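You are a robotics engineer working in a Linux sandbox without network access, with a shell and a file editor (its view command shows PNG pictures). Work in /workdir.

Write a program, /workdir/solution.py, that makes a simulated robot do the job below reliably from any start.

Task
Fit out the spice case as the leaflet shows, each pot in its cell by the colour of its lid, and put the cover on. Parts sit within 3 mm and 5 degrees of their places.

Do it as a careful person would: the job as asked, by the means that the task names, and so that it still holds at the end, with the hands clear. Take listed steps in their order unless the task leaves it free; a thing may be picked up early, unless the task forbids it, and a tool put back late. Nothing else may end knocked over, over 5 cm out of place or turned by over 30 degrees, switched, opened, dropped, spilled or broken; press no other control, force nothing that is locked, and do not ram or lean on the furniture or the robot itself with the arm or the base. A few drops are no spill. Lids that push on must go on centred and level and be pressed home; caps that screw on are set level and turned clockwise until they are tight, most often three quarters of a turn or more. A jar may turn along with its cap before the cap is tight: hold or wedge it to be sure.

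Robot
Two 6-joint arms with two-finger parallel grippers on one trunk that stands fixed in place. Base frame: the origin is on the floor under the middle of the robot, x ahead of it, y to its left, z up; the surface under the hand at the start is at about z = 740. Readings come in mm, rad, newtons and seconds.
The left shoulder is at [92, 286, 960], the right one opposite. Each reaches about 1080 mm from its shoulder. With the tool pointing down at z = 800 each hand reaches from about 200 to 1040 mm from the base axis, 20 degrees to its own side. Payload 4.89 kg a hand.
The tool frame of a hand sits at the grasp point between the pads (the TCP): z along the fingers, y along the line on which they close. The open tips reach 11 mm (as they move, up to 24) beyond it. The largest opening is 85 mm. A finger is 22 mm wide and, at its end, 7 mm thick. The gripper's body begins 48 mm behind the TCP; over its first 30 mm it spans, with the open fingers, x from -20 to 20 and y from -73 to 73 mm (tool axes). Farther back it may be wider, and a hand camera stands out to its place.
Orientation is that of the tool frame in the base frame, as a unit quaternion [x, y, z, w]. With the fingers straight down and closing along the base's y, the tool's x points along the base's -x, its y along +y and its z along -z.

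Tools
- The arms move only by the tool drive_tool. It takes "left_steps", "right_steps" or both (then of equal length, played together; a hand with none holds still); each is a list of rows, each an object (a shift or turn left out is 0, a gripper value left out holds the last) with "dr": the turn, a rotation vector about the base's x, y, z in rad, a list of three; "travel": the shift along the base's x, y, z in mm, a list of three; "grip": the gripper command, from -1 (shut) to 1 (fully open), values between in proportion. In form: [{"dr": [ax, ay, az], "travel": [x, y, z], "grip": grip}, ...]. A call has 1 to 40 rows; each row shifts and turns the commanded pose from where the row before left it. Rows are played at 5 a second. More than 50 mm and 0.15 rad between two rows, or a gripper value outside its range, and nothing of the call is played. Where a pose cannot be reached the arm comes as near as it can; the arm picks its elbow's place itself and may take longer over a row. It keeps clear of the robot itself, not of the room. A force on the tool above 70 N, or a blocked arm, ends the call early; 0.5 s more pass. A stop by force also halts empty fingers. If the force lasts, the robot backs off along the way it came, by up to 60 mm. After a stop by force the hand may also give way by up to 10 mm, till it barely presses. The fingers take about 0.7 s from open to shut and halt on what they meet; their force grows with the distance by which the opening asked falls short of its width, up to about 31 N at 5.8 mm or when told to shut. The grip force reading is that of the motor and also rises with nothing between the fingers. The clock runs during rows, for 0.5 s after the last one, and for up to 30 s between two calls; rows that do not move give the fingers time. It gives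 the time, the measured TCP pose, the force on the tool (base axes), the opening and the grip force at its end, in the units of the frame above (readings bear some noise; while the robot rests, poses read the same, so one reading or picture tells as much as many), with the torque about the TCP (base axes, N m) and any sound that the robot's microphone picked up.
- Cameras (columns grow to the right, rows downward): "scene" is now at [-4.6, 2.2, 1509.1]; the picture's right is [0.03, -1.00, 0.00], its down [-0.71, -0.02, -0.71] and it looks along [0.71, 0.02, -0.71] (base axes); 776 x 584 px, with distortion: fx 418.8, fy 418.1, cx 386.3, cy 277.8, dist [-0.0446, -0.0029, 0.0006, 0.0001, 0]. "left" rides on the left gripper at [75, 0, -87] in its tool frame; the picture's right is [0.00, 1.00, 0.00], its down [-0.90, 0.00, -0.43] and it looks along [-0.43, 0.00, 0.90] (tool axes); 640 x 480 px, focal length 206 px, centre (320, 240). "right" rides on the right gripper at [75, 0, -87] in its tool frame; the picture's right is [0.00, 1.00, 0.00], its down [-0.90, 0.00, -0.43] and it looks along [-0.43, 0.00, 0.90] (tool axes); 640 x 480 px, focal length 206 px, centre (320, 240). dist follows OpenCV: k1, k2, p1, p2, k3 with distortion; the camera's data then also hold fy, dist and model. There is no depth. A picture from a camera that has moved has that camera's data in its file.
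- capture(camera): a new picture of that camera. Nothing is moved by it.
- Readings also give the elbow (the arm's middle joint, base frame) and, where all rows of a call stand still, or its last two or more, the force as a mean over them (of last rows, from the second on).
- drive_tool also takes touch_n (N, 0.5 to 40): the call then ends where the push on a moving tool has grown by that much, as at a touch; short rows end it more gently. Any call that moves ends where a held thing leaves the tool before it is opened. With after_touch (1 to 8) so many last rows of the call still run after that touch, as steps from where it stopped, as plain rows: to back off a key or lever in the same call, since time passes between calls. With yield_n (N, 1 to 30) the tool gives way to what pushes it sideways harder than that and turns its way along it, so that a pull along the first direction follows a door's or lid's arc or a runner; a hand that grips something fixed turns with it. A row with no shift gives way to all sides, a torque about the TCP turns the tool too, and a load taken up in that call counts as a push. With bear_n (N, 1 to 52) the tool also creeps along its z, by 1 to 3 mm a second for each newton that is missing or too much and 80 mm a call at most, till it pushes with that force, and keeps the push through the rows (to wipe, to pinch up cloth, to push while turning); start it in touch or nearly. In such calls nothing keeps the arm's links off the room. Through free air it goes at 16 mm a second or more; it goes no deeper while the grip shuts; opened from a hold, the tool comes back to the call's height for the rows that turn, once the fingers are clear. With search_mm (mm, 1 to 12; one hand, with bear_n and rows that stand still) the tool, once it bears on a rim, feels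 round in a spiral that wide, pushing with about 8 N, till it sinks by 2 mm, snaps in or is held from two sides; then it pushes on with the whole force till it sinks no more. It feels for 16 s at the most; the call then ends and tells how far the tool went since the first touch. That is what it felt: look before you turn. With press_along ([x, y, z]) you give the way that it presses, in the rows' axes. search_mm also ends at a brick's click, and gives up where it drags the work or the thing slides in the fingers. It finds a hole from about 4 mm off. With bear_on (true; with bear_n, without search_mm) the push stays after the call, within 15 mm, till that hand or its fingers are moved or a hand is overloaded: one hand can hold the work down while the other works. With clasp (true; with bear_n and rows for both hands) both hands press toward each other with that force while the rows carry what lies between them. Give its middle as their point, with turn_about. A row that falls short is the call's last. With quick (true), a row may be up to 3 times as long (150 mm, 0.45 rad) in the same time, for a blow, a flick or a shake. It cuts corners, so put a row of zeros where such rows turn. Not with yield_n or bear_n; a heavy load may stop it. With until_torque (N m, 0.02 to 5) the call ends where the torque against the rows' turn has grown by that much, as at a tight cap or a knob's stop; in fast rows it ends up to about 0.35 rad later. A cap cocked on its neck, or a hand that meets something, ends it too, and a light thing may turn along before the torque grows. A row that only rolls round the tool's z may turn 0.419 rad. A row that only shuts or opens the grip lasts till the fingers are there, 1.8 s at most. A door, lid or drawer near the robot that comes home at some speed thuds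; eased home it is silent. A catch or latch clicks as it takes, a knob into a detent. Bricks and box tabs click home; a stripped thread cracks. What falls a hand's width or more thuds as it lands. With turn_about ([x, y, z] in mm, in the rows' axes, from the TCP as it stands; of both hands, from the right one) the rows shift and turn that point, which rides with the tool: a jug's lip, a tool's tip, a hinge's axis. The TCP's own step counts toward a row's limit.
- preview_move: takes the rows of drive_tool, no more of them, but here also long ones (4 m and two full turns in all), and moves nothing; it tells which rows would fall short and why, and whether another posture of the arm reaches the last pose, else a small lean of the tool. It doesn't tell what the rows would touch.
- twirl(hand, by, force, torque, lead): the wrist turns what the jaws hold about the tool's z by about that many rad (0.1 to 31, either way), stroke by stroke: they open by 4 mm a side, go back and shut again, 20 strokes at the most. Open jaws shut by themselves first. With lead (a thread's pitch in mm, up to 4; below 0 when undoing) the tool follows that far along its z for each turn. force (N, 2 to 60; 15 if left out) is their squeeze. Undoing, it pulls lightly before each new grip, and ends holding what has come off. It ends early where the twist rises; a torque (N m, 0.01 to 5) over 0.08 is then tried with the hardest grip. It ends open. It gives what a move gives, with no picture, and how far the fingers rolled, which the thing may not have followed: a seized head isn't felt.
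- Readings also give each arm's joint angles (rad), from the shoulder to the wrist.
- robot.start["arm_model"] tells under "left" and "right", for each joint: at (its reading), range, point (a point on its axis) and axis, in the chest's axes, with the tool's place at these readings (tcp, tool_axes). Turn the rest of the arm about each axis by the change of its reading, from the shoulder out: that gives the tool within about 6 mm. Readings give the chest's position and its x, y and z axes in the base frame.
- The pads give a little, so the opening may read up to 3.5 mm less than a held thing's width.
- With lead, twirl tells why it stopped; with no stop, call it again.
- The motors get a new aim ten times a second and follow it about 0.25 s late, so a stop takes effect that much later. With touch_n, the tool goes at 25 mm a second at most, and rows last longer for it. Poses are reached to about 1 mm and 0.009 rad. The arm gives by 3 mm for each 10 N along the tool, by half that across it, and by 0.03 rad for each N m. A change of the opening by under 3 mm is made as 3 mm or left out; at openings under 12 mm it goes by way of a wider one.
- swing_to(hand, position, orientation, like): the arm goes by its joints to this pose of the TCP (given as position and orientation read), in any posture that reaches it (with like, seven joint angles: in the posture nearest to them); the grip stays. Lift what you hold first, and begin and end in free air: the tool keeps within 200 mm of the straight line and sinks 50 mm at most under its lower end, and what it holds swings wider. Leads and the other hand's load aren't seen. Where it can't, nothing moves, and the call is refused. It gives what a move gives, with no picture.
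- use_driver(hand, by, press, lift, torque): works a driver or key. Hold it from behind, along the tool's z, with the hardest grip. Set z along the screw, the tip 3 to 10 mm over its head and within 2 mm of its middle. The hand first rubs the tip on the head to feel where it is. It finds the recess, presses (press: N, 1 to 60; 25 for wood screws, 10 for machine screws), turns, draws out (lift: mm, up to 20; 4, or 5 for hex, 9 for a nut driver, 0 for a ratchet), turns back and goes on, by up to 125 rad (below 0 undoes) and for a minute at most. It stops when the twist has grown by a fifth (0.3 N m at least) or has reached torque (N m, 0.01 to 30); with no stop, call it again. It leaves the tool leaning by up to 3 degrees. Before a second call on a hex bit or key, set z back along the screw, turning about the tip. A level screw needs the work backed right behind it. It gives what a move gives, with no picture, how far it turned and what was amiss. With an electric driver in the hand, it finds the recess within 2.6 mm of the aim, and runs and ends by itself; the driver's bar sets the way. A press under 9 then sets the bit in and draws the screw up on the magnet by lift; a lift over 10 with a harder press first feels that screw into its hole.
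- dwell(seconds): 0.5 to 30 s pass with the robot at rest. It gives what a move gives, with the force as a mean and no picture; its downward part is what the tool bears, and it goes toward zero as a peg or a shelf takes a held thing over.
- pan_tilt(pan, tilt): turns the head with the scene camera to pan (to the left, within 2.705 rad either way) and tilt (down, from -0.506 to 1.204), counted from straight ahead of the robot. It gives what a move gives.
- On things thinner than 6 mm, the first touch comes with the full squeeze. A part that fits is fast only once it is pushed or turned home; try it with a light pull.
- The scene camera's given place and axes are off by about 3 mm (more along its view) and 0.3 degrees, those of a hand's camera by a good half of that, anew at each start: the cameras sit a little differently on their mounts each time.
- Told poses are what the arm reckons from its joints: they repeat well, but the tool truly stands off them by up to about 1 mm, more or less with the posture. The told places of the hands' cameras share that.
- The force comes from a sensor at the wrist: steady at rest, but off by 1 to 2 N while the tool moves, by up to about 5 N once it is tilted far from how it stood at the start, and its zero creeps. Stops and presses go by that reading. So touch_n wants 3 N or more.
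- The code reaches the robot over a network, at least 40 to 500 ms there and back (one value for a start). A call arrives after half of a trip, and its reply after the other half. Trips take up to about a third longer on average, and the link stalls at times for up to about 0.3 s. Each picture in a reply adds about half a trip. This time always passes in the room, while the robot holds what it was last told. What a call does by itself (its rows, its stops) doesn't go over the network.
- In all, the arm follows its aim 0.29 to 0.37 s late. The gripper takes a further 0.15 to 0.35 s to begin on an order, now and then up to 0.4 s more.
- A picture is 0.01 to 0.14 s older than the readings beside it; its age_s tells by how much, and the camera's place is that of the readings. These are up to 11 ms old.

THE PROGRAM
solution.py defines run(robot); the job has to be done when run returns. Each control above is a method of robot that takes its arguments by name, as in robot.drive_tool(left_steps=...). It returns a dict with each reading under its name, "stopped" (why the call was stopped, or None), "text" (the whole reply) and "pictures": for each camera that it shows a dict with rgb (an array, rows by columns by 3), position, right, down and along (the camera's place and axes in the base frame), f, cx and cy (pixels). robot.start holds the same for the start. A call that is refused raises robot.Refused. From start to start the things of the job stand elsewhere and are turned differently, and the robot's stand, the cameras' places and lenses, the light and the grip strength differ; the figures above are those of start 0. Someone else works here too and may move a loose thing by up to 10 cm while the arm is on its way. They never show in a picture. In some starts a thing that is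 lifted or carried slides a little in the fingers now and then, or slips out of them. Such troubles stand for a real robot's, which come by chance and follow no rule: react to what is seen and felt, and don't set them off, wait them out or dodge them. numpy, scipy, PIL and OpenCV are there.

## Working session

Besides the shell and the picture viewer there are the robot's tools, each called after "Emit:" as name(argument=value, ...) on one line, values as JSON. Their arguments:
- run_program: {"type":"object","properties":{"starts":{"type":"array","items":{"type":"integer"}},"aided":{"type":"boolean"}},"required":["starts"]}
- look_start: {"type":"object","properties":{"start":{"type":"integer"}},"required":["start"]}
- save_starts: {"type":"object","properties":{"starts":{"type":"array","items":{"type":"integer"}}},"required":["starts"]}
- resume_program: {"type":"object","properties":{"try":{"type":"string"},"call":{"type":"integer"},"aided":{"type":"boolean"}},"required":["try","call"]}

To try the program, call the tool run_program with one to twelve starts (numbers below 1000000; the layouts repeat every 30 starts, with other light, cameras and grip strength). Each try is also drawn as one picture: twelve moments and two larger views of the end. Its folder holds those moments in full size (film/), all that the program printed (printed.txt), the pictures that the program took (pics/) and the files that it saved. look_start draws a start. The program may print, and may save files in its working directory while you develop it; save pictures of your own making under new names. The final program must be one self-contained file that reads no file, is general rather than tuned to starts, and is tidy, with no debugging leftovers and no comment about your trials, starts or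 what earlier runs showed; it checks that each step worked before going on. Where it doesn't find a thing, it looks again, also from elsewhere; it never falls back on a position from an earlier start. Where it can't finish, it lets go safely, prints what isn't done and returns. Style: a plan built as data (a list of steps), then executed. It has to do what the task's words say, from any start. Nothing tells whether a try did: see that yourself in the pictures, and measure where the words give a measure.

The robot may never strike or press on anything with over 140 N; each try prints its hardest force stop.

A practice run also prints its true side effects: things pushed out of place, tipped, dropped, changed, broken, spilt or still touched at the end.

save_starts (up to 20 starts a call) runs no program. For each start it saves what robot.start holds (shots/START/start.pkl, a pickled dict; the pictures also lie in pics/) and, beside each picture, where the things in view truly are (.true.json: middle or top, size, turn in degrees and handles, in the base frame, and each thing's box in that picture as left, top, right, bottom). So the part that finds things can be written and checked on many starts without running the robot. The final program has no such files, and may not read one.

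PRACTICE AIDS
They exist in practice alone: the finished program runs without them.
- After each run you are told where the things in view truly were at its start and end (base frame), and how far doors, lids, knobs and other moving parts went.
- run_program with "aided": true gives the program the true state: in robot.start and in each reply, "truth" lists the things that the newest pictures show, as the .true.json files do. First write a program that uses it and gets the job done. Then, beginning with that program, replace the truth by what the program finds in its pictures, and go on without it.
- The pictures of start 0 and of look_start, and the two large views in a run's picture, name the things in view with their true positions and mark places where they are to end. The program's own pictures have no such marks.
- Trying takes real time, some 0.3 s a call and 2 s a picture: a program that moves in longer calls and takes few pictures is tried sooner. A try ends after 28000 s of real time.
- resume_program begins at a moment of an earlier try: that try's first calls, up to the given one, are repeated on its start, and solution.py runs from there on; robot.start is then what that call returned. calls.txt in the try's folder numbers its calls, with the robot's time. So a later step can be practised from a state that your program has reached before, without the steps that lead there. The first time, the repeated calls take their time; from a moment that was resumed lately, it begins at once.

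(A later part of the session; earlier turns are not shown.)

```bash
cd /workdir && cat src/3_arm.py
```

```text
# ---------------------------------------------------------------- moving
# A hand's frame is its tool frame turned upright: z points back up the fingers, x away from the
# camera, and the fingers close along y.

UPRIGHT = np.diag([-1.0, 1.0, -1.0, 1.0])
FAST, SLOW, CREEP = 45.0, 12.0, 3.0           # mm a row
CLEAR = TABLE + 96                            # whatever is carried passes above this
HOVER = TABLE + 125                           # the empty hand travels above this


class Trouble(Exception):
    """Something went wrong that a fresh look and another try may mend."""


def fingertip(opening):
    """How far the fingers reach beyond the grasp point."""
    return np.interp(opening, (24, 40, 60, 85), (24, 22.5, 19, 11))


def hand_points(opening):
    """Points on the outside of fingers, knuckles, body and camera."""
    tip, inner = -fingertip(opening), opening / 2
    profile = [(0, 0), (7, 0), (0, 15), (9, 15), (0, 37), (14, 37), (33, 45)]
    points = [(x, side * (inner + y), tip + z)
              for (y, z), x, side in product(profile, (-11, 0, 11), (-1, 1))]
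    points += product((-20, 20), (-70, -35, 0, 35, 70), (48, 63, 78))
    points += product((-42, 42), (-30, 0, 30), (80, 100, 120))
    return np.array(points + list(product((-95, -55), (-22, 0, 22), (75, 105))))


class Arm:
    def __init__(self, robot, side, readings):
        self.robot, self.side, self.readings = robot, side, readings
        model = robot.start["arm_model"][side]
        joints, across = np.array(model["point"]), np.array(model["axis"][1])
        flat = joints - np.outer(joints @ across, across)
        self.shoulder = joints[0] + robot.start["chest position"]
        self.offset = (model["tcp"] - joints[0]) @ across
        self.length = norm(flat[3] - flat[1]) + norm(flat[4] - flat[3])
        self.wrist = (joints[6] - joints[5]) @ model["axis"][5]
        self.tool = (model["tcp"] - joints[5]) @ model["tool_axes"][2]
        self.home = pose(330, self.shoulder[1] * 1.2, TABLE + 260)
        self.hand = self.read_hand()
        self.aim = self.hand                  # the pose that the arm was last told
        self.camera_poses = []                # its camera's, in the hand's frame
        self.mount = np.zeros(6)              # how its camera truly sits, against what is told
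        self.held = None                      # the thing in the fingers
        self.first_grip = self.grip = None    # its pose in the hand when it was taken, and now

    def read_hand(self):
        tool = pose(*self.readings[self.side + "_position"])
        tool[:3, :3] = Rotation.from_quat(self.readings[self.side + "_orientation"]).as_matrix()
        return tool @ UPRIGHT

    def note_camera(self, camera):
        """Take the hand's pose from that of its camera, which is told more finely."""
        self.camera_poses.append(inv(self.read_hand()) @ camera)
        self.hand = camera @ inv(np.mean(self.camera_poses, 0))

    def hold(self, thing, place):
        """Note that a thing is in the fingers, and where it is."""
        self.held, thing.pose, thing.fitted = thing, place, False
        self.first_grip = self.grip = inv(self.hand) @ place

    @property
    def opening(self):
        return self.readings[self.side + "_grip_width"]

    @property
    def force(self):
        return np.array(self.readings[self.side + "_wrist_force"])

    @property
    def moment(self):
        return np.array(self.readings[self.side + "_moment"])

    def posture(self, hand):
        """The heading of the arm, the length that it has to spare, and the twist of its wrist."""
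        x, y, z = hand[:3, 3] + self.tool * hand[:3, 2] - self.shoulder
        out = np.sqrt(max(x * x + y * y - self.offset ** 2, 1.0))
        heading = np.arctan2(y, x) - np.arctan2(self.offset, out)
        ahead = np.array([np.cos(heading), np.sin(heading), 0])
        link = unit(np.cross((-ahead[1], ahead[0], 0), hand[:3, 2]))
        spare = self.length - norm(out * ahead + (0, 0, z) - abs(self.wrist) * link)
        twist = np.arctan2(-link @ hand[:3, 1], link @ hand[:3, 0])
        return np.degrees(heading), spare, np.degrees(twist)

    def reaches(self, hand, margin=6.0):
        _, spare, twist = self.posture(hand)
        return margin < spare < self.length - 160 and abs(twist) < 155

    def within_reach(self, hand, margin=2.0):
        """The pose, drawn toward the shoulder as far as is needed to reach it."""
        for _ in range(8):
            lack = margin - self.posture(hand)[1]
            if lack > 0:
                hand = shifted(hand, *lack * unit(self.shoulder[:2] - hand[:2, 3]))
        return hand

    def path(self, start, end, pace):
        """Poses along a straight move that turns the wrist the way its joint allows."""
        def numbers(hand):
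            yaw, pitch, roll = Rotation.from_matrix(hand[:3, :3]).as_euler("ZYX", degrees=True)
            heading = self.posture(hand)[0]
            return np.array([*hand[:3, 3], heading + wrap(yaw - heading), pitch, roll])

        first, last = numbers(start), numbers(end)
        count = int(max(norm((last - first)[:3]) / pace, norm((last - first)[3:]) / 7)) + 1
        return [self.within_reach(pose(*row)) for row in np.linspace(first, last, count + 1)[1:]]

    def drive(self, rows, **options):
        try:
            reply = self.robot.drive_tool(**{self.side + "_steps": rows}, **options)
        except self.robot.Refused as refusal:
            raise Trouble(f"the {self.side} arm refused a move: {refusal}") from refusal
        self.readings.update(reply)
        self.hand = self.read_hand()
        if self.held:
            self.held.pose = self.hand @ self.grip
            if self.opening < 3 or "left the" in (reply["stopped"] or ""):
                lost, self.held, self.aim = self.held, None, self.hand
                lost.pose = None
                raise Trouble(f"the {lost.name} slipped out of the fingers")
        return reply["stopped"]

    def move(self, *waypoints, pace=FAST, opening=None, touch=None, settle=0):
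        """Go through the waypoints.  With touch (N), return whether a touch ended the move."""
        poses = [self.aim]
        for waypoint in waypoints:
            poses += self.path(poses[-1], waypoint, pace)
        poses += poses[-1:] * settle
        rows = [{"travel": (end - start)[:3, 3].tolist(), "dr": turn_between(start, end).tolist()}
                for start, end in zip(poses, poses[1:])]
        if opening is not None:
            rows[0]["grip"] = opening / 42.5 - 1
        stopped = None
        while rows and not stopped:
            stopped = self.drive(rows[:40], **({"touch_n": touch} if touch else {}))
            del rows[:40]
        self.aim = self.stopping_place(poses) if stopped else poses[-1]
        astray = norm((self.hand - self.aim)[:3, 3])
        touched = bool(stopped and touch and "as was asked" in stopped)
        if astray > 4 and not touched:
            self.aim = self.hand
        if (stopped or astray > 8) and not touched:
            raise Trouble(stopped or f"the {self.side} arm fell short of its aim")
        return touched

    def stopping_place(self, poses):
        """The pose on a path that lies nearest to the hand."""
        here, nearest = self.hand, []
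        for start, end in zip(poses, poses[1:]):
            step = np.concatenate([(end - start)[:3, 3], 100 * turn_between(start, end)])
            gone = np.concatenate([(here - start)[:3, 3], 100 * turn_between(start, here)])
            step *= np.clip(gone @ step / max(step @ step, 1e-9), 0, 1)
            place = nudge(step / (1, 1, 1, 100, 100, 100), start[:3, 3]) @ start
            nearest.append((norm(gone - step), place))
        return min(nearest, key=lambda pair: pair[0])[1]

    def set_opening(self, opening):
        self.drive([{"grip": min(opening, 85) / 42.5 - 1}])

    def grasp(self, hand, width):
        """Ease the open fingers to a pose, and shut them on something of a width."""
        opening = self.opening
        if self.move(hand, pace=5, touch=5):
            raise Trouble("the fingers met something on their way")
        self.set_opening(0)
        if abs(self.opening - width) > 3.6:
            self.set_opening(max(opening, self.opening + 8))
            raise Trouble("the fingers did not get hold of it")

    def travel(self, target, opening=None):
        """Take the empty hand to a pose, over everything on the table."""
        if self.aim[2, 3] < HOVER - 15:
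            self.move(shifted(self.aim, z=HOVER - self.aim[2, 3]), pace=2 * SLOW)
        self.move(self.within_reach(target), opening=opening, settle=2)

    def park(self):
        if norm((self.aim - self.home)[:3, 3]) > 20:
            self.travel(self.home)
```

```bash
cd /workdir && sed -n 1,380p src/4_job.py
```

```text
# ---------------------------------------------------------------- the job

LEAFLET = (("red", "orange", "yellow", "green"),       # the lids from above, back row first
           ("teal", "blue", "purple", "pink"),
           ("brown", "black", "grey", "white"))


@dataclass
class Handling:
    """How one kind of part is gripped and brought home."""
    width: float                # between the fingers
    opening: float              # of the fingers as they come down
    tips: float                 # the height on the part that the fingertips reach down to
    turns: tuple                # the turns that leave it the same
    seatings: tuple             # those of them in which it may be put into the case
    tilt: float                 # the most that the hand may be tilted for reach
    length: float               # half of it, where its ends have to meet the case
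    entry: float                # how far over its seat it begins to engage
    clearance: float            # by how much it may be off there
    home: float                 # from how far over its seat nothing can stop it any more
    play: tuple                 # how far it may have shifted in the fingers
    ledge: tuple = ()           # where on the case it can rest without going in
    catches: tuple = ()         # heights over its seat at which it may catch, and if by its sides

    @property
    def pivot(self):
        return 0, 0, self.tips + 12


DIVIDER = dict(width=8, opening=22, tips=14, clearance=0.5, home=6,
               play=(8, 0.4, 3, 0.003, 0.04, 0.005))
HANDLING = {
    "long divider": Handling(turns=(0, 180), seatings=(0, 180), tilt=30, length=105, entry=44,
                             ledge=(0, 21), catches=((44, True), (36, True), (28, False)), **DIVIDER),
    "short divider": Handling(turns=(0,), seatings=(0,), tilt=25, length=81, entry=36,
                              ledge=(26, 4), catches=((36, True), (28, False), (18, False)), **DIVIDER),
    "pot": Handling(width=42, opening=56, tips=43, turns=tuple(range(0, 360, 15)),
                    seatings=(45, 135, 225, 315), tilt=15, length=0, entry=36, clearance=1.2,
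                    home=22, play=(4, 0.7, 3, 0.003, 0.01, 1e-4)),
    "tube": Handling(width=24, opening=36, tips=7, turns=(0, 180), seatings=(0, 180), tilt=10,
                     length=75, entry=14, clearance=1.0, home=5, play=(10, 1, 3, 1e-4, 0.03, 0.01)),
    "cover": Handling(width=28, opening=50, tips=52, turns=(0, 180), seatings=(0, 180), tilt=15,
                      length=110, entry=8, clearance=0.7, home=2.5,
                      play=(3, 1, 3, 0.01, 0.03, 0.05)),
}

# Grips on what has fallen over: width, height of the fingertips, shift along it, turn of the hand.
FALLEN_GRIPS = {
    "lying pot": ((66, 8, 0, 90), (42, 8, 0, 0), (42, 8, 19, 0), (42, 8, -19, 0)),
    "flat divider": ((36, 1.5, 8, 0), (36, 1.5, 62, 0), (36, 1.5, -62, 0), (36, 1.5, -35, 0)),
}


@dataclass
class Step:
    part: str
    place: np.ndarray           # in the case's frame


def build_plan():
    """The leaflet's steps in their order."""
    plan = [Step("long divider", pose(0, y, FLOOR)) for y in LONG_SLOTS]
    plan += [Step("short divider", pose(x, 18.75, FLOOR, 90)) for x in SHORT_SLOTS]
    plan += [Step(colour + " pot", pose(x, y, FLOOR))
             for y, row in zip(CELL_ROWS, LEAFLET) for x, colour in zip(CELL_COLUMNS, row)]
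    return plan + [Step("tube", pose(0, TUBE_ROW, CRADLE)), Step("cover", pose(0, 0, RIM))]


@dataclass
class Carry:
    """One way to take a thing from where it is to a place."""
    arm: Arm
    width: float
    opening: float
    pick: np.ndarray            # the hand's pose in the thing's frame
    hold: np.ndarray            # the same once the fingers have squared it up
    turn: float = 0.0           # which of its like turns that frame is given
    seating: float = 0.0        # the turn in which it is put down
    cost: float = 0.0


def at_height(matrix, z):
    return shifted(matrix, z=z - matrix[2, 3])


def hover_over(thing):
    return max(HOVER, thing.pose[2, 3] + 95)


class Bench:
    """The robot, and what it knows of the things on the table."""

    def __init__(self, robot, plan):
        self.robot = robot
        readings = dict(robot.start)
        self.arms = [Arm(robot, side, readings) for side in ("left", "right")]
        shapes = {shape.kind: shape for shape in (
            long_divider_shape(), short_divider_shape(), tube_shape(), cover_shape())}
        shapes.update({colour + " pot": pot_shape(colour) for colour in LID_COLOURS})
        self.shapes, self.case = shapes, Thing("case", case_shape())
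        self.parts = [Thing(step.part, shapes[step.part]) for step in plan]
        head = robot.start["pictures"]["scene"]
        eye, along = np.asarray(head["position"]), np.asarray(head["along"])
        self.table = table_top(eye + along * (TABLE - eye[2]) / along[2], 300, 800, 0)
        self.head_mount = np.zeros(6)
        self.overview = []                    # the views of the last survey
        self.surveys = 0
        self.vacated = []                     # where the held thing could be put back

    @property
    def things(self):
        return [thing for thing in [self.case] + self.parts if thing.pose is not None]

    def take_over(self, arm):
        """Give one arm the room over the table."""
        for other in self.arms:
            if other is not arm:
                other.park()

    def look(self, arm=None):
        """A new view from a hand, or from the head."""
        camera = arm.side if arm else "scene"
        picture = self.robot.capture(camera=camera)["pictures"][camera]
        if not arm:
            return View(picture, self.table, self.head_mount)
        view = View(picture, self.table, arm.mount, arm.opening)
        arm.note_camera(view.told)
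        return view

    def look_from(self, arm, hand, opening=None):
        self.take_over(arm)
        arm.travel(hand, opening)
        return self.look(arm)

    # ------------------------------------------------------------ finding things

    def find_case(self):
        """Find table and case, and learn from the case how each camera truly sits."""
        self.take_over(None)
        scene = self.look()
        self.table = find_table(scene, self.table.pose[:2, 3]) or self.table
        score, guess = search([scene], self.case.shape, TABLE, self.table.pose[:2, 3], 600, step=4)[0]
        if score < 0.15:
            raise Trouble("the case is not in sight")
        self.case.inspected = False
        for arm in sorted(self.arms, key=lambda arm: norm(arm.shoulder - guess[:3, 3])):
            x, y = guess[:2, 3]
            heading = arm.posture(guess)[0]
            views = [self.look_from(arm, pose(x, y, HOVER + rise, heading + turn, pitch), 85)
                     for rise, turn, pitch in ((70, 0, -12), (-12, -105, 0), (-12, 0, 0), (-12, 105, 0))]
            if not self.case.inspected:
                self.face_case(views, guess)
            fit(views, self.case, reaches=(8, 5, 3, 2, 2, 2), calibrate=True)
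            if min(fit([view], self.case, play=[1e-4] * 6, reaches=(2,)) for view in views) < 0.6:
                arm.mount[:] = 0
                raise Trouble("the views of the case do not agree")
            guess = self.case.pose
        rough = Thing("case", self.case.shape, self.case.pose)
        if fit([scene], rough, reaches=(8, 5, 3, 2)) > 0.4:
            error = (self.case.pose - rough.pose)[:3, 3]
            self.head_mount[:3] += error @ scene.camera[:3, :3]

    def face_case(self, views, guess):
        """Settle which side of the case is its front, by its proportions and its slots."""
        place = search(views, self.case.shape, TABLE, guess[:2, 3], 130, step=2)[0][1]
        ranking = []
        for turn in (0, 90, 180, 270):
            self.case.pose = place @ pose(yaw=turn)
            support = fit(views[:1], self.case, reaches=(8, 5, 3, 2))
            ranking.append((slot_darkness(views, self.case.pose) + 0.1 * support, self.case.pose))
        ranking.sort(key=lambda pair: -pair[0])
        if ranking[0][0] < ranking[1][0] + 0.03:
            raise Trouble("it is not clear which side of the case is its front")
        self.case.pose, self.case.inspected = ranking[0][1], True

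    def track_case(self, *views):
        """Bring the case, and what sits in it, up to date with new views."""
        case, before = self.case, self.case.pose
        fitted = [part for part in self.parts if part.fitted]
        dividers = [part for part in fitted if "divider" in part.name]
        for part in self.things:
            if part.name == "cover" and part.covers(before[:3, 3]):
                if part.pose[2, 3] < CLEAR - 25:          # its frame hides the case
                    return True
                dividers = []

        def attempt(start):
            case.move_to(at_height(start, TABLE), fitted)
            start, hiding = case.pose, [thing for thing in self.things if thing not in dividers]
            support = fit(views, case, hiding[1:], (3, 3, 0.3, 1e-4, 1e-4, 0.02), riders=dividers)
            found = case.pose
            case.move_to(start, dividers)
            return support, found

        support, found = attempt(before)
        if support < 0.7:
            yaws = yaw_of(before) + np.arange(-40, 41, 2.0)
            guess = search(views, case.shape, TABLE, before[:2, 3], 140, yaws, 2)[0][1]
            support, found = max((support, found), attempt(guess), key=lambda pair: pair[0])
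        case.move_to(found if support > 0.5 else before, fitted)
        return support > 0.5

    def survey(self, shift=0.0):
        """Look over the whole table with all cameras and find every part that is still loose."""
        x, y = self.table.pose[:2, 3]
        views = []
        for arm in self.arms:
            side = np.sign(arm.shoulder[1])
            views += [self.look_from(arm, pose(x - back + shift, y + side * out, TABLE + 290, 0, -8), 85)
                      for back, out in ((240, 130), (70, 320), (240, 430))]
        self.take_over(None)
        views.append(self.look())
        self.overview, self.surveys = views, self.surveys + 1
        if not self.track_case(*views[:-1]):
            raise Trouble("the case is not where it was")
        loose = [part for part in self.parts if not part.fitted]
        for part in loose:
            part.shape, part.pose, part.inspected = self.shapes[part.name], None, False
        for least, fallen_too in (0.25, False), (0.2, False), (0.1, True):
            missing, found = [part.shape for part in loose if part.pose is None], []
            missing += [shape.fallen for shape in missing if shape.fallen and fallen_too]
            for shape in dict.fromkeys(missing):
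                count = 2 * missing.count(shape) + 1
                found += sightings(views, shape, (x, y), 680, count, self.things, step=3, reach=3)
            for merit, seen in sorted(found, key=lambda pair: -pair[0]):
                part = next((part for part in loose if part.pose is None
                             and seen.shape in (part.shape, part.shape.fallen)), None)
                if part and merit > least and self.has_room(seen, self.things):
                    part.shape, part.pose = seen.shape, seen.pose

    def has_room(self, thing, others):
        return self.table.covers(thing.pose[:3, 3]) and not any(overlap(thing, o) for o in others)

    def confirm(self, views, thing):
        """Measure a loose thing in close views; look round it if it is no longer there."""
        shape, others = thing.shape, [other for other in self.things if other is not thing]
        if thing.has_fallen and (len(views) == 1 or not thing.lies_on_table):
            if settle(views, thing, others, 6) > 0.35:
                return
        near = yaw_of(thing.pose) + np.arange(-6, 7, 1.5) if shape.period else None
        if thing.has_fallen:
            near = np.concatenate([near, near + 180])
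        levels = sorted(np.add(TABLE, shape.levels), key=lambda z: abs(z - thing.pose[2, 3]))
        for radius, count, step, yaws in ((12 * len(views), len(views), 1, near), (140, 4, 2, None)):
            for merit, seen in sightings(views, shape, thing.pose[:2, 3], radius, count, others,
                                         step, 8, yaws, levels[:len(views)]):
                if merit > 0.16 and self.has_room(seen, others):
                    turn = yaw_of(seen.pose) - yaw_of(thing.pose)
                    thing.pose = seen.pose @ pose(yaw=wrap(turn, shape.period or 1e-6) - turn)
                    return
        thing.pose = None
        raise Trouble(f"the {thing.name} is not where it was")

    def inspect(self, thing):
        """See from the side how high a long thing lies, and which end of it is which."""
        arm = min(self.arms, key=lambda arm: norm(arm.shoulder - thing.pose[:3, 3]))
        heading = arm.posture(thing.pose)[0]
        yaw = heading + wrap(yaw_of(thing.pose) + 90 - heading, 180)
        over, views = pose(*thing.pose[:2, 3], hover_over(thing), yaw), []
        tilt = pose(pitch=0 if arm.reaches(over) else -15)
        for back in (50, 0, -140):
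            views.append(self.look_from(arm, over @ pose(-back) @ tilt))
            if len(views) > 1:
                self.confirm(views, thing)
                evidence = 1
                if thing.name == "short divider":
                    evidence = sum(step_evidence(view, thing, self.things) for view in views)
                if abs(evidence) > 0.5:
                    thing.pose = thing.pose @ pose(yaw=0 if evidence > 0 else 180)
                    thing.inspected = True
                    return
        raise Trouble("the ends of a short divider cannot be told apart")

    # ------------------------------------------------------------ choosing how

    def room(self, hand, opening, thing):
        """The least gap between a hand at a pose and all things but one."""
        points = apply(hand, hand_points(opening))
        return min([other.distance(points).min() for other in self.things
                    if other is not thing and apart(other.pose, hand) < 320], default=50)

    def allows(self, arm, hand, opening, thing):
        """Whether an arm can come down to a pose, clear of the things, the table and, where
        the hand is tilted, the leaflet on the far half of the table."""
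        camera, wrist = apply(hand, [(-95, 0, 75), (0, 0, 150)])
        return (arm.reaches(hand, 10) and arm.reaches(shifted(hand, z=100)) and camera[2] > TABLE + 30
                and wrist[0] < max(hand[0, 3] + 30, self.table.pose[0, 3] + 100)
                and self.room(hand, opening, thing) > 1)

    def plan_carry(self, arm, thing, start, goal, seatings):
        """The plainest grip with which an arm can take a thing at start and put it at goal."""
        how = HANDLING[thing.shape.kind]
        flips = (0, 180) if len(how.turns) == 1 else (0,)
        leans = (0, -4, 4, -8, 8) if "divider" in thing.name else (0,)

        def strain(hand, part):
            raised = shifted(hand, z=CLEAR - part[2, 3])
            if not (arm.reaches(hand) and arm.reaches(raised)):
                return np.inf
            _, spare, twist = arm.posture(raised)
            return (twist / 100) ** 2 + ramp(spare, 20, 0)

        best = None
        for tilt in sorted(np.arange(-how.tilt, how.tilt + 1, 5), key=abs):
            for flip in flips:
                if best and best.cost < abs(tilt):
                    return best
                hold = (pose(z=how.tips + 8 + abs(tilt) / 10, yaw=flip, pitch=tilt)
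                        @ pose(z=fingertip(how.width) - 8))
                put_cost, seating = min((strain(goal @ pose(yaw=turn) @ hold, goal), turn)
                                        for turn in seatings)
                for turn, lean in product(how.turns, leans) if put_cost < np.inf else ():
                    pick = pose(z=5, roll=lean) @ pose(z=-5) @ hold
                    hand = start @ pose(yaw=turn) @ pick
                    cost = abs(tilt) + 4 * abs(lean) + put_cost + strain(hand, start)
                    if cost < (best.cost if best else np.inf):
                        gap = self.room(hand, how.opening, thing)
                        cost += 12 * ramp(gap, 14, 0) ** 2
                        if gap > 1.5 and cost < (best.cost if best else np.inf):
                            best = Carry(arm, how.width, how.opening, pick, hold, turn, seating, cost)
        return best

    def best_carry(self, thing, start, goal, seatings):
        ways = [self.plan_carry(arm, thing, start, goal, seatings) for arm in self.arms]
        return min(filter(None, ways), key=lambda way: way.cost, default=None)

    def free_spots(self, thing):
        """Places on the bare table, in easy reach of both arms, where a thing can stand."""
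        step = 4
        grid = square_grid(self.table.pose[:2, 3], 700, step)
        ground = np.dstack([grid, np.full(grid.shape[:2], TABLE + 10)])
        planes = [view.level(grid, TABLE) for view in self.overview]
        bare = np.max([bare_table(cv2.blur(rgb, (2, 2))) * seen for rgb, seen in planes], 0) > 0.5
        bare &= self.table.covers(ground, -25)
        for other in self.things:
            bare &= ~other.covers(ground, 3)
        room = step * cv2.distanceTransform(np.uint8(bare), cv2.DIST_L2, 5)
        farthest = np.max([norm(grid - arm.shoulder[:2], axis=-1) for arm in self.arms], 0)
        extent, spots = thing.shape.extent, []
        for yaw in range(0, 180, 15) if thing.shape.period else (0,):
            ground_plan = np.abs(square_grid((0, 0), norm(extent), step) @ pose(yaw=yaw)[:2, :2])
            gap = cv2.erode(room, np.uint8((ground_plan <= extent).all(-1)))
            gap = np.minimum(gap, room - 20)
            merit = np.where(gap > 6, np.minimum(gap, 35) - 0.3 * np.maximum(farthest - 850, 0)
                             - 0.02 * norm(grid - self.case.pose[:2, 3], axis=-1), -np.inf)
            for _ in range(2 if thing.shape.period else 8):
                peak = np.unravel_index(merit.argmax(), merit.shape)
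                if merit[peak] > -50:
                    spots.append((merit[peak], pose(*grid[peak], TABLE, yaw)))
                merit[norm(grid - grid[peak], axis=-1) < 40] = -np.inf
        return [spot for _, spot in sorted(spots, key=lambda pair: -pair[0])]

    def plan_relay(self, thing, goal, limit):
        """A carry to a spot from which the other arm takes the thing on more easily."""
        how = HANDLING[thing.shape.kind]
        for spot in self.free_spots(thing)[:8]:
            first = self.best_carry(thing, thing.pose, spot, how.turns)
            second = self.best_carry(thing, spot, goal, how.seatings)
            if first and second and first.arm is not second.arm and second.cost < limit:
                return first, spot
        return None

    # ------------------------------------------------------------ handling things

    def pick_up(self, thing, carry):
        """Grip a thing and lift it clear.  Returns False if it turns out to have been moved."""
        arm = carry.arm
        expected = thing.pose = thing.pose @ pose(yaw=carry.turn)
        over = at_height(expected @ carry.pick, hover_over(thing))
        self.confirm([self.look_from(arm, over, carry.opening)], thing)
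        hand = thing.pose @ carry.pick
        if (apart(expected, thing.pose) > 8 or norm(turn_between(expected, thing.pose)) > 0.15
                or not arm.reaches(hand, 2)):
            thing.inspected = False
            return False
        arm.move(at_height(hand, max(hand[2, 3] + 32, over[2, 3] - 25)), pace=SLOW)
        thing.misses += 1
        arm.grasp(hand, carry.width)
        thing.misses = 0
        self.vacated = [thing.pose] if thing.pose[2, 3] < TABLE + RACK - 3 else []
```

```bash
cd /workdir && sed -n 380,740p src/4_job.py
```

```text
        self.vacated = [thing.pose] if thing.pose[2, 3] < TABLE + RACK - 3 else []
        off = (inv(thing.pose) @ arm.hand - carry.pick)[:3, 3] * (1 - np.abs(carry.hold[:3, 1]))
        arm.hold(thing, arm.hand @ inv(shifted(carry.hold, *off)))
        return True

    def bring_over(self, arm, goal):
        """Carry the held thing over a place; long things turn only on the robot's side of it."""
        if arm.held.pose[2, 3] < CLEAR - 10:
            arm.move(shifted(arm.aim, z=CLEAR - arm.held.pose[2, 3]), pace=SLOW)
        target = at_height(goal, CLEAR) @ inv(arm.grip)
        waypoints = [target]
        if arm.held.shape.extent[0] > 50 and apart(arm.aim, target) > 50:
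            lane = min(arm.aim[0, 3], target[0, 3], self.case.pose[0, 3] - 30)
            waypoints = [shifted(end, x=lane - end[0, 3]) for end in (arm.aim, target)] + waypoints
        arm.move(*waypoints, settle=2)

    def measure_held(self, arm, view, squared=False):
        """See how a thing sits in the fingers; unless just squared, it may have slid or swung."""
        thing, how = arm.held, HANDLING[arm.held.shape.kind]
        taken = arm.hand @ arm.first_grip

        def attempt(start, play, doubt):
            thing.pose = start
            foot = [Thing("foot", pot_foot_shape(), start)] if thing.shape.kind == "pot" else []
            support = fit([view], thing, (), play, (12, 6, 3, 2, 2), how.pivot, foot)
            return support - doubt - 0.15 * (thing.pose[2, 3] > taken[2, 3] + 2.5), thing.pose

        ranking = [attempt(taken, np.multiply(how.play, (1, 1, 0.1, 1, 0.1, 1)), 0)]
        if not squared and ranking[0][0] < 0.9:
            for slide, swing in product((0, 5, 10, 15, 20), (0, -0.12, 0.12)):
                start = swung(shifted(taken, z=-slide), swing, how.pivot)
                ranking.append(attempt(start, how.play, 0.1 + 0.3 * abs(swing)))
        support, place = max(ranking, key=lambda pair: pair[0])
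        if support > 0.35:
            arm.grip = inv(arm.hand) @ place
        thing.pose = arm.hand @ arm.grip
        if support <= 0.35:
            raise Trouble(f"the {thing.name} does not sit in the fingers as it should")

    def measure_swing(self, arm):
        """By how much the held thing has swung in the fingers since it was last measured."""
        held = arm.held
        probe = Thing(held.name, held.shape, held.pose)
        fit([self.look(arm)], probe, (), (1e-4, 0.3, 1e-4, 1e-4, 0.1, 0.003), (6, 3, 2),
            HANDLING[held.shape.kind].pivot)
        return np.degrees(turn_between(held.pose, probe.pose) @ held.pose[:3, 1])

    def allow_for_slide(self, arm, top):
        """A held thing that touches down higher than the top beneath it has slid by that much."""
        if arm.held.pose[2, 3] > top + 2.5:
            arm.hold(arm.held, at_height(arm.held.pose, top))

    def square_up(self, arm, ledge):
        """Press a divider on top of the case, so that it sits level and at a known height."""
        thing = arm.held
        arm.move(at_height(ledge, CLEAR - 20) @ inv(arm.grip), pace=SLOW)
        if not arm.move(shifted(ledge, z=-9) @ inv(arm.grip), pace=CREEP, touch=9):
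            raise Trouble(f"the {thing.name} did not meet the case")
        level = swung(thing.pose, np.arcsin(thing.pose[2, 0]), HANDLING[thing.shape.kind].pivot)
        arm.hold(thing, at_height(level, ledge[2, 3]))
        arm.move(shifted(ledge, z=16) @ inv(arm.grip), pace=SLOW, settle=1)

    def line_up(self, arm, target):
        """Bring the held thing to a pose, making up for what the arm falls short by."""
        how = HANDLING[arm.held.shape.kind]
        wanted = target @ inv(arm.grip)
        arm.move(wanted, pace=CREEP, settle=3)
        for tolerance in how.clearance * np.array([0.5, 0.5, 0.6, 0.7, 0.8, 1.0]):
            miss = inv(target) @ arm.held.pose
            askew = abs(miss[1, 0]) * how.length > 2 * tolerance
            if np.abs(miss[:2, 3]).max() < tolerance and not askew:
                break
            x, y = 0.5 * (target - arm.held.pose)[:2, 3]
            aim = nudge(np.array([x, y, 0, 0, 0, -0.5 * miss[1, 0] * askew]), wanted[:3, 3]) @ arm.aim
            arm.move(shifted(aim, z=2), aim, pace=CREEP, settle=3)

    def feel_in(self, arm, goal):
        """Lower a divider a little past each edge that can catch it.  A caught end pushes back
        or swings up.  Returns that end (1 or -1; 0 for none) and whether its side was caught."""
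        free_force, free_moment = arm.force, arm.moment
        for height, sideways in HANDLING[arm.held.shape.kind].catches:
            drop = arm.held.pose[2, 3] - (goal[2, 3] + height - 5)
            stopped = arm.move(shifted(arm.aim, z=-drop), pace=CREEP, touch=14, settle=4)
            tipping = (arm.moment - free_moment) @ goal[:3, 1]
            swing = self.measure_swing(arm) if arm.held.name == "long divider" else 0
            if stopped or (arm.force - free_force)[2] + 10 * abs(tipping) > 3 or abs(swing) > 1.3:
                return (1 if 10 * tipping + swing < 0 else -1), sideways
        return 0, False

    def lower(self, arm, goal):
        """Lower the held thing till it rests on something; returns its height over the goal."""
        arm.move(shifted(arm.aim, z=goal[2, 3] - arm.held.pose[2, 3] - 6), pace=CREEP, touch=6)
        return arm.held.pose[2, 3] - goal[2, 3]

    def let_go(self, arm):
        width = arm.opening
        arm.held = None
        arm.set_opening(width + 9)
        arm.move(at_height(arm.aim, max(HOVER, arm.aim[2, 3] + 40)), pace=SLOW, settle=1)

    def set_down(self, arm, spot):
        thing = arm.held
        self.bring_over(arm, spot)
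        if not thing.has_fallen:
            with suppress(Trouble):
                self.measure_held(arm, self.look(arm))
        arm.move(at_height(spot, CLEAR - 5) @ inv(arm.grip), pace=SLOW)
        blocked = arm.move(shifted(spot, z=8) @ inv(arm.grip), pace=5, touch=4)
        if blocked or self.lower(arm, spot) > 5:
            raise Trouble(f"something is in the way where the {thing.name} was to stand")
        self.let_go(arm)

    def sight(self, arm, squared=False):
        """Measure the held thing and the case in one picture; tells if the case has kept still."""
        view, before = self.look(arm), self.case.pose
        self.measure_held(arm, view, squared)
        if not self.track_case(view):
            raise Trouble("the case is not where it was")
        return apart(before, self.case.pose) < 6

    def come_down(self, arm, place):
        """Bring the held thing to just over its place, both measured anew; returns that place."""
        how = HANDLING[arm.held.shape.kind]
        for _ in range(5):
            self.bring_over(arm, self.case.pose @ place)
            if not self.sight(arm):
                continue
            goal = self.case.pose @ place
            if how.ledge:
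                self.square_up(arm, self.case.pose @ pose(*how.ledge, LINER, yaw_of(place)))
            else:
                arm.move(at_height(goal, CLEAR - 10) @ inv(arm.grip), pace=SLOW)
            if arm.move(shifted(goal, z=how.entry + 8) @ inv(arm.grip), pace=5, touch=4):
                self.allow_for_slide(arm, goal[2, 3] + how.entry)
            elif self.sight(arm, squared=bool(how.ledge)):
                return self.case.pose @ place
        raise Trouble(f"the {arm.held.name} does not come down to its place")

    def slot_in(self, arm, place):
        """Work a divider into its slots, aiming each new try away from what caught the last."""
        how = HANDLING[arm.held.shape.kind]
        along, aside = 0.0, {-1: 0.0, 1: 0.0}
        sidesteps = {end: cycle((0.7, -0.7, 1.4, -1.4, 0)) for end in aside}
        for _ in range(9):
            goal = self.come_down(arm, place)
            twist = np.degrees((aside[1] - aside[-1]) / (2 * how.length))
            self.line_up(arm, goal @ pose(along, (aside[1] + aside[-1]) / 2, how.entry + 3, twist))
            end, sideways = self.feel_in(arm, goal)
            if sideways:
                aside[end] = next(sidesteps[end])
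            elif end:
                along -= 0.6 * end
            elif self.lower(arm, goal) < 2:
                return
        raise Trouble(f"the {arm.held.name} does not go home")

    def set_in(self, arm, place):
        """Set the held thing into its place, trying a little to each side if it catches."""
        thing, how = arm.held, HANDLING[arm.held.shape.kind]
        for shift in (0, 0), (0, 0), (0, 1), (0, -1), (1, 0), (-1, 0):
            goal = self.come_down(arm, place)
            self.line_up(arm, goal @ pose(*1.5 * how.clearance * np.array(shift), how.entry + 3))
            if self.lower(arm, goal) < 2:
                return
            self.allow_for_slide(arm, goal[2, 3] + how.entry)
            self.sight(arm)
            if thing.pose[2, 3] - goal[2, 3] < how.home:
                return
        raise Trouble(f"the {thing.name} does not go home")

    def check_seat(self, arm, thing, place):
        """Whether a thing is seen in its place in the case, from here or from another side."""
        over = pose(*arm.aim[:3, 3], arm.posture(arm.aim)[0])
        for turn in (None, 0, 90, -90):
            view = self.look(arm) if turn is None else self.look_from(arm, over @ pose(yaw=turn), 85)
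            self.track_case(view)
            goal = thing.pose = self.case.pose @ place
            support = fit([view], thing, self.things, play=(3, 3, 1.5, 0.01, 0.02, 0.02))
            seen, thing.pose = thing.pose, goal
            if (support > 0.4 and apart(seen, goal) < 3 and norm(turn_between(goal, seen)) < 0.08
                    and abs(seen - goal)[2, 3] < min(HANDLING[thing.shape.kind].home, 6)):
                return True
        return False

    def put_in(self, arm, place):
        """Bring the held thing home and let go; take it again if it is not seen to sit there."""
        thing, how = arm.held, HANDLING[arm.held.shape.kind]
        insert = self.slot_in if how.catches else self.set_in
        for last in (False, True):
            insert(arm, place)
            hand = arm.aim
            self.let_go(arm)
            thing.fitted = True
            if self.check_seat(arm, thing, place):
                return
            if last:
                print(f"The {thing.name} was felt to go home, but no picture bears that out.")
                return
            arm.travel(at_height(hand, arm.aim[2, 3]), how.width + 9)
            arm.grasp(hand, how.width)
            arm.hold(thing, thing.pose)

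    def landings(self, arm):
        """Places where an arm can set down what it holds, each turned as suits the arm best."""
        def strain(place):
            hand = place @ inv(arm.grip)
            return (arm.posture(hand)[2] / 100) ** 2 + 3 * hand[0, 2]

        thing = arm.held
        for spot in self.vacated + self.free_spots(thing):
            places = [spot @ pose(yaw=turn) for turn in range(0, 360, 180 if thing.shape.period else 15)]
            places = [place for place in places
                      if self.allows(arm, place @ inv(arm.grip), arm.opening + 9, thing)]
            if places:
                yield min(places, key=strain)

    def free_hands(self):
        """Set down whatever is still held, and take both hands out of the way."""
        for arm in self.arms:
            for place in islice(self.landings(arm), 6) if arm.held else ():
                with suppress(Trouble):
                    self.set_down(arm, place)
                if not arm.held:
                    break
            if arm.held:
                raise Trouble(f"there is no room to set the {arm.held.name} down")
        self.take_over(None)

    # ------------------------------------------------------------ what has fallen over

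    def plan_grip(self, thing, place, width, picks):
        """Of some pairs of arm and grip, the one that best suits a thing lying at a place."""
        ways = [Carry(arm, width, width + 13, pick, pick, cost=(arm.posture(place @ pick)[2] / 60) ** 2
                      - min(self.room(place @ pick, width + 13, thing), 15))
                for arm, pick in picks if self.allows(arm, place @ pick, width + 13, thing)]
        return min(ways, key=lambda way: round(way.cost), default=None)

    def plan_righting(self, thing, place):
        """A grip from which a thing that lies at a place can be turned upright."""
        if thing.shape.kind == "lying pot":
            picks = [pose(19, 0, 21, pitch=tilt) @ pose(z=9, yaw=flip)
                     for tilt, flip in ((45, 0), (45, 180), (30, 180))]
            return self.plan_grip(thing, place, 42, product(self.arms, picks))
        return self.plan_grip(thing, place, 36, [(arm, pose(x, 0, 1.5 + fingertip(36), flip))
                                                 for arm, flip in zip(self.arms, (180, 0))
                                                 for x in ((62, -62) if flip else (-62, 62))])

    def hand_over(self, giver):
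        """Pass a divider that is held by its edges to the other hand, which takes it by its faces."""
        taker, thing = next(arm for arm in self.arms if arm is not giver), giver.held
        how, side = HANDLING[thing.name], np.sign(giver.shoulder[1])
        giver.move(at_height(giver.aim, TABLE + 200), pace=SLOW)
        giver.move(pose(620, 0, TABLE + 200, roll=-45 * side), settle=2)
        upright = thing.pose @ thing.shape.standing @ pose(yaw=90 + 90 * side)
        hand = upright @ pose(z=how.tips + fingertip(how.width))
        taker.travel(hand @ pose(z=60), how.opening + 6)
        try:
            taker.grasp(hand, how.width)
        except Trouble:
            taker.move(hand @ pose(z=60), taker.home)
            raise
        giver.held, thing.shape = None, self.shapes[thing.name]
        taker.hold(thing, upright)
        giver.set_opening(56)
        giver.move(giver.aim @ pose(z=60), pace=SLOW)
        giver.park()

    def stand_up(self, thing):
        """Put a fallen thing back on its foot, or first lay it where there is room to do so."""
        ways = [(self.plan_righting(thing, thing.pose), None)]
        spots = [spot @ pose(yaw=turn) for spot in self.free_spots(thing) for turn in (0, 180)]
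        spots = [spot for spot in spots if self.plan_righting(thing, spot)]
        for width, tips, x, turn in FALLEN_GRIPS[thing.shape.kind]:
            picks = [pose(x, 0, tips + fingertip(width), turn + flip) for flip in (0, 180)]
            carry = self.plan_grip(thing, thing.pose, width, product(self.arms, picks))
            ways += [(carry, spot) for spot in spots
                     if carry and self.allows(carry.arm, spot @ carry.pick, carry.opening, thing)][:1]
        ways = [way for way in ways if way[0]]
        if not ways:
            raise Trouble(f"the {thing.name} has fallen where the fingers cannot get at it")
        carry, spot = ways[thing.misses % len(ways)]
        thing.inspected = False
        if not self.pick_up(thing, carry):
            return
        if spot is not None:
            self.set_down(carry.arm, spot)
            return
        self.vacated = []
        if thing.shape.kind == "lying pot":
            carry.arm.hold(thing, thing.pose @ thing.shape.standing)
            thing.shape = self.shapes[thing.name]
        else:
            self.hand_over(carry.arm)
        self.free_hands()

    # ------------------------------------------------------------ the steps

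    def carry_out(self, step):
        """Do one step of the plan, and see that it is done."""
        for _ in range(8):
            goal = self.case.pose @ step.place
            if any(part.fitted and part.name == step.part and apart(part.pose, goal) < 9
                   for part in self.parts):
                return
            loose = [part for part in self.things if part.name == step.part and not part.fitted]
            if not loose:
                raise Trouble(f"no {step.part} is in sight")
            thing = min(loose, key=lambda part: (not part.has_fallen, part.pose[2, 3] > TABLE + 9,
                                                 part.pose[0, 3]))
            if len(thing.shape.levels) > 1 and not thing.inspected:
                self.inspect(thing)
            if thing.has_fallen:
                self.stand_up(thing)
                continue
            how = HANDLING[thing.shape.kind]
            carry = self.best_carry(thing, thing.pose, goal, how.seatings)
            awkward = not carry or carry.cost > 0.7 * how.tilt + 4
            relay = awkward and self.plan_relay(thing, goal, carry.cost - 4 if carry else np.inf)
            if relay:
                carry, spot = relay
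                if self.pick_up(thing, carry):
                    self.set_down(carry.arm, spot @ pose(yaw=carry.seating))
            elif not carry:
                raise Trouble(f"no arm can bring the {thing.name} to its place")
            elif self.pick_up(thing, carry):
                self.put_in(carry.arm, step.place @ pose(yaw=carry.seating))
        raise Trouble(f"the {step.part} does not stay where it is seen")

    def see_through(self, step):
        """Carry a step out; after any trouble look over the table anew, each time from elsewhere."""
        for shift in (0, 60, -50, 120, 30, -90, 90):
            try:
                if shift or not self.overview:
                    self.free_hands()
                    if not self.overview:
                        self.find_case()
                    self.survey(shift)
                self.carry_out(step)
                return True
            except Trouble as trouble:
                print(f"Trouble with the {step.part}: {trouble}.")
        return False


def run(robot):
    plan = build_plan()
    bench = Bench(robot, plan)
    undone = list(dropwhile(bench.see_through, plan))
    try:
        bench.free_hands()
    except Trouble as trouble:
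        print(f"The hands are not clear: {trouble}.")
    if undone:
        print("Not done:", ", ".join(step.part for step in undone))
    else:
        print("The case is fitted out and covered.")
```

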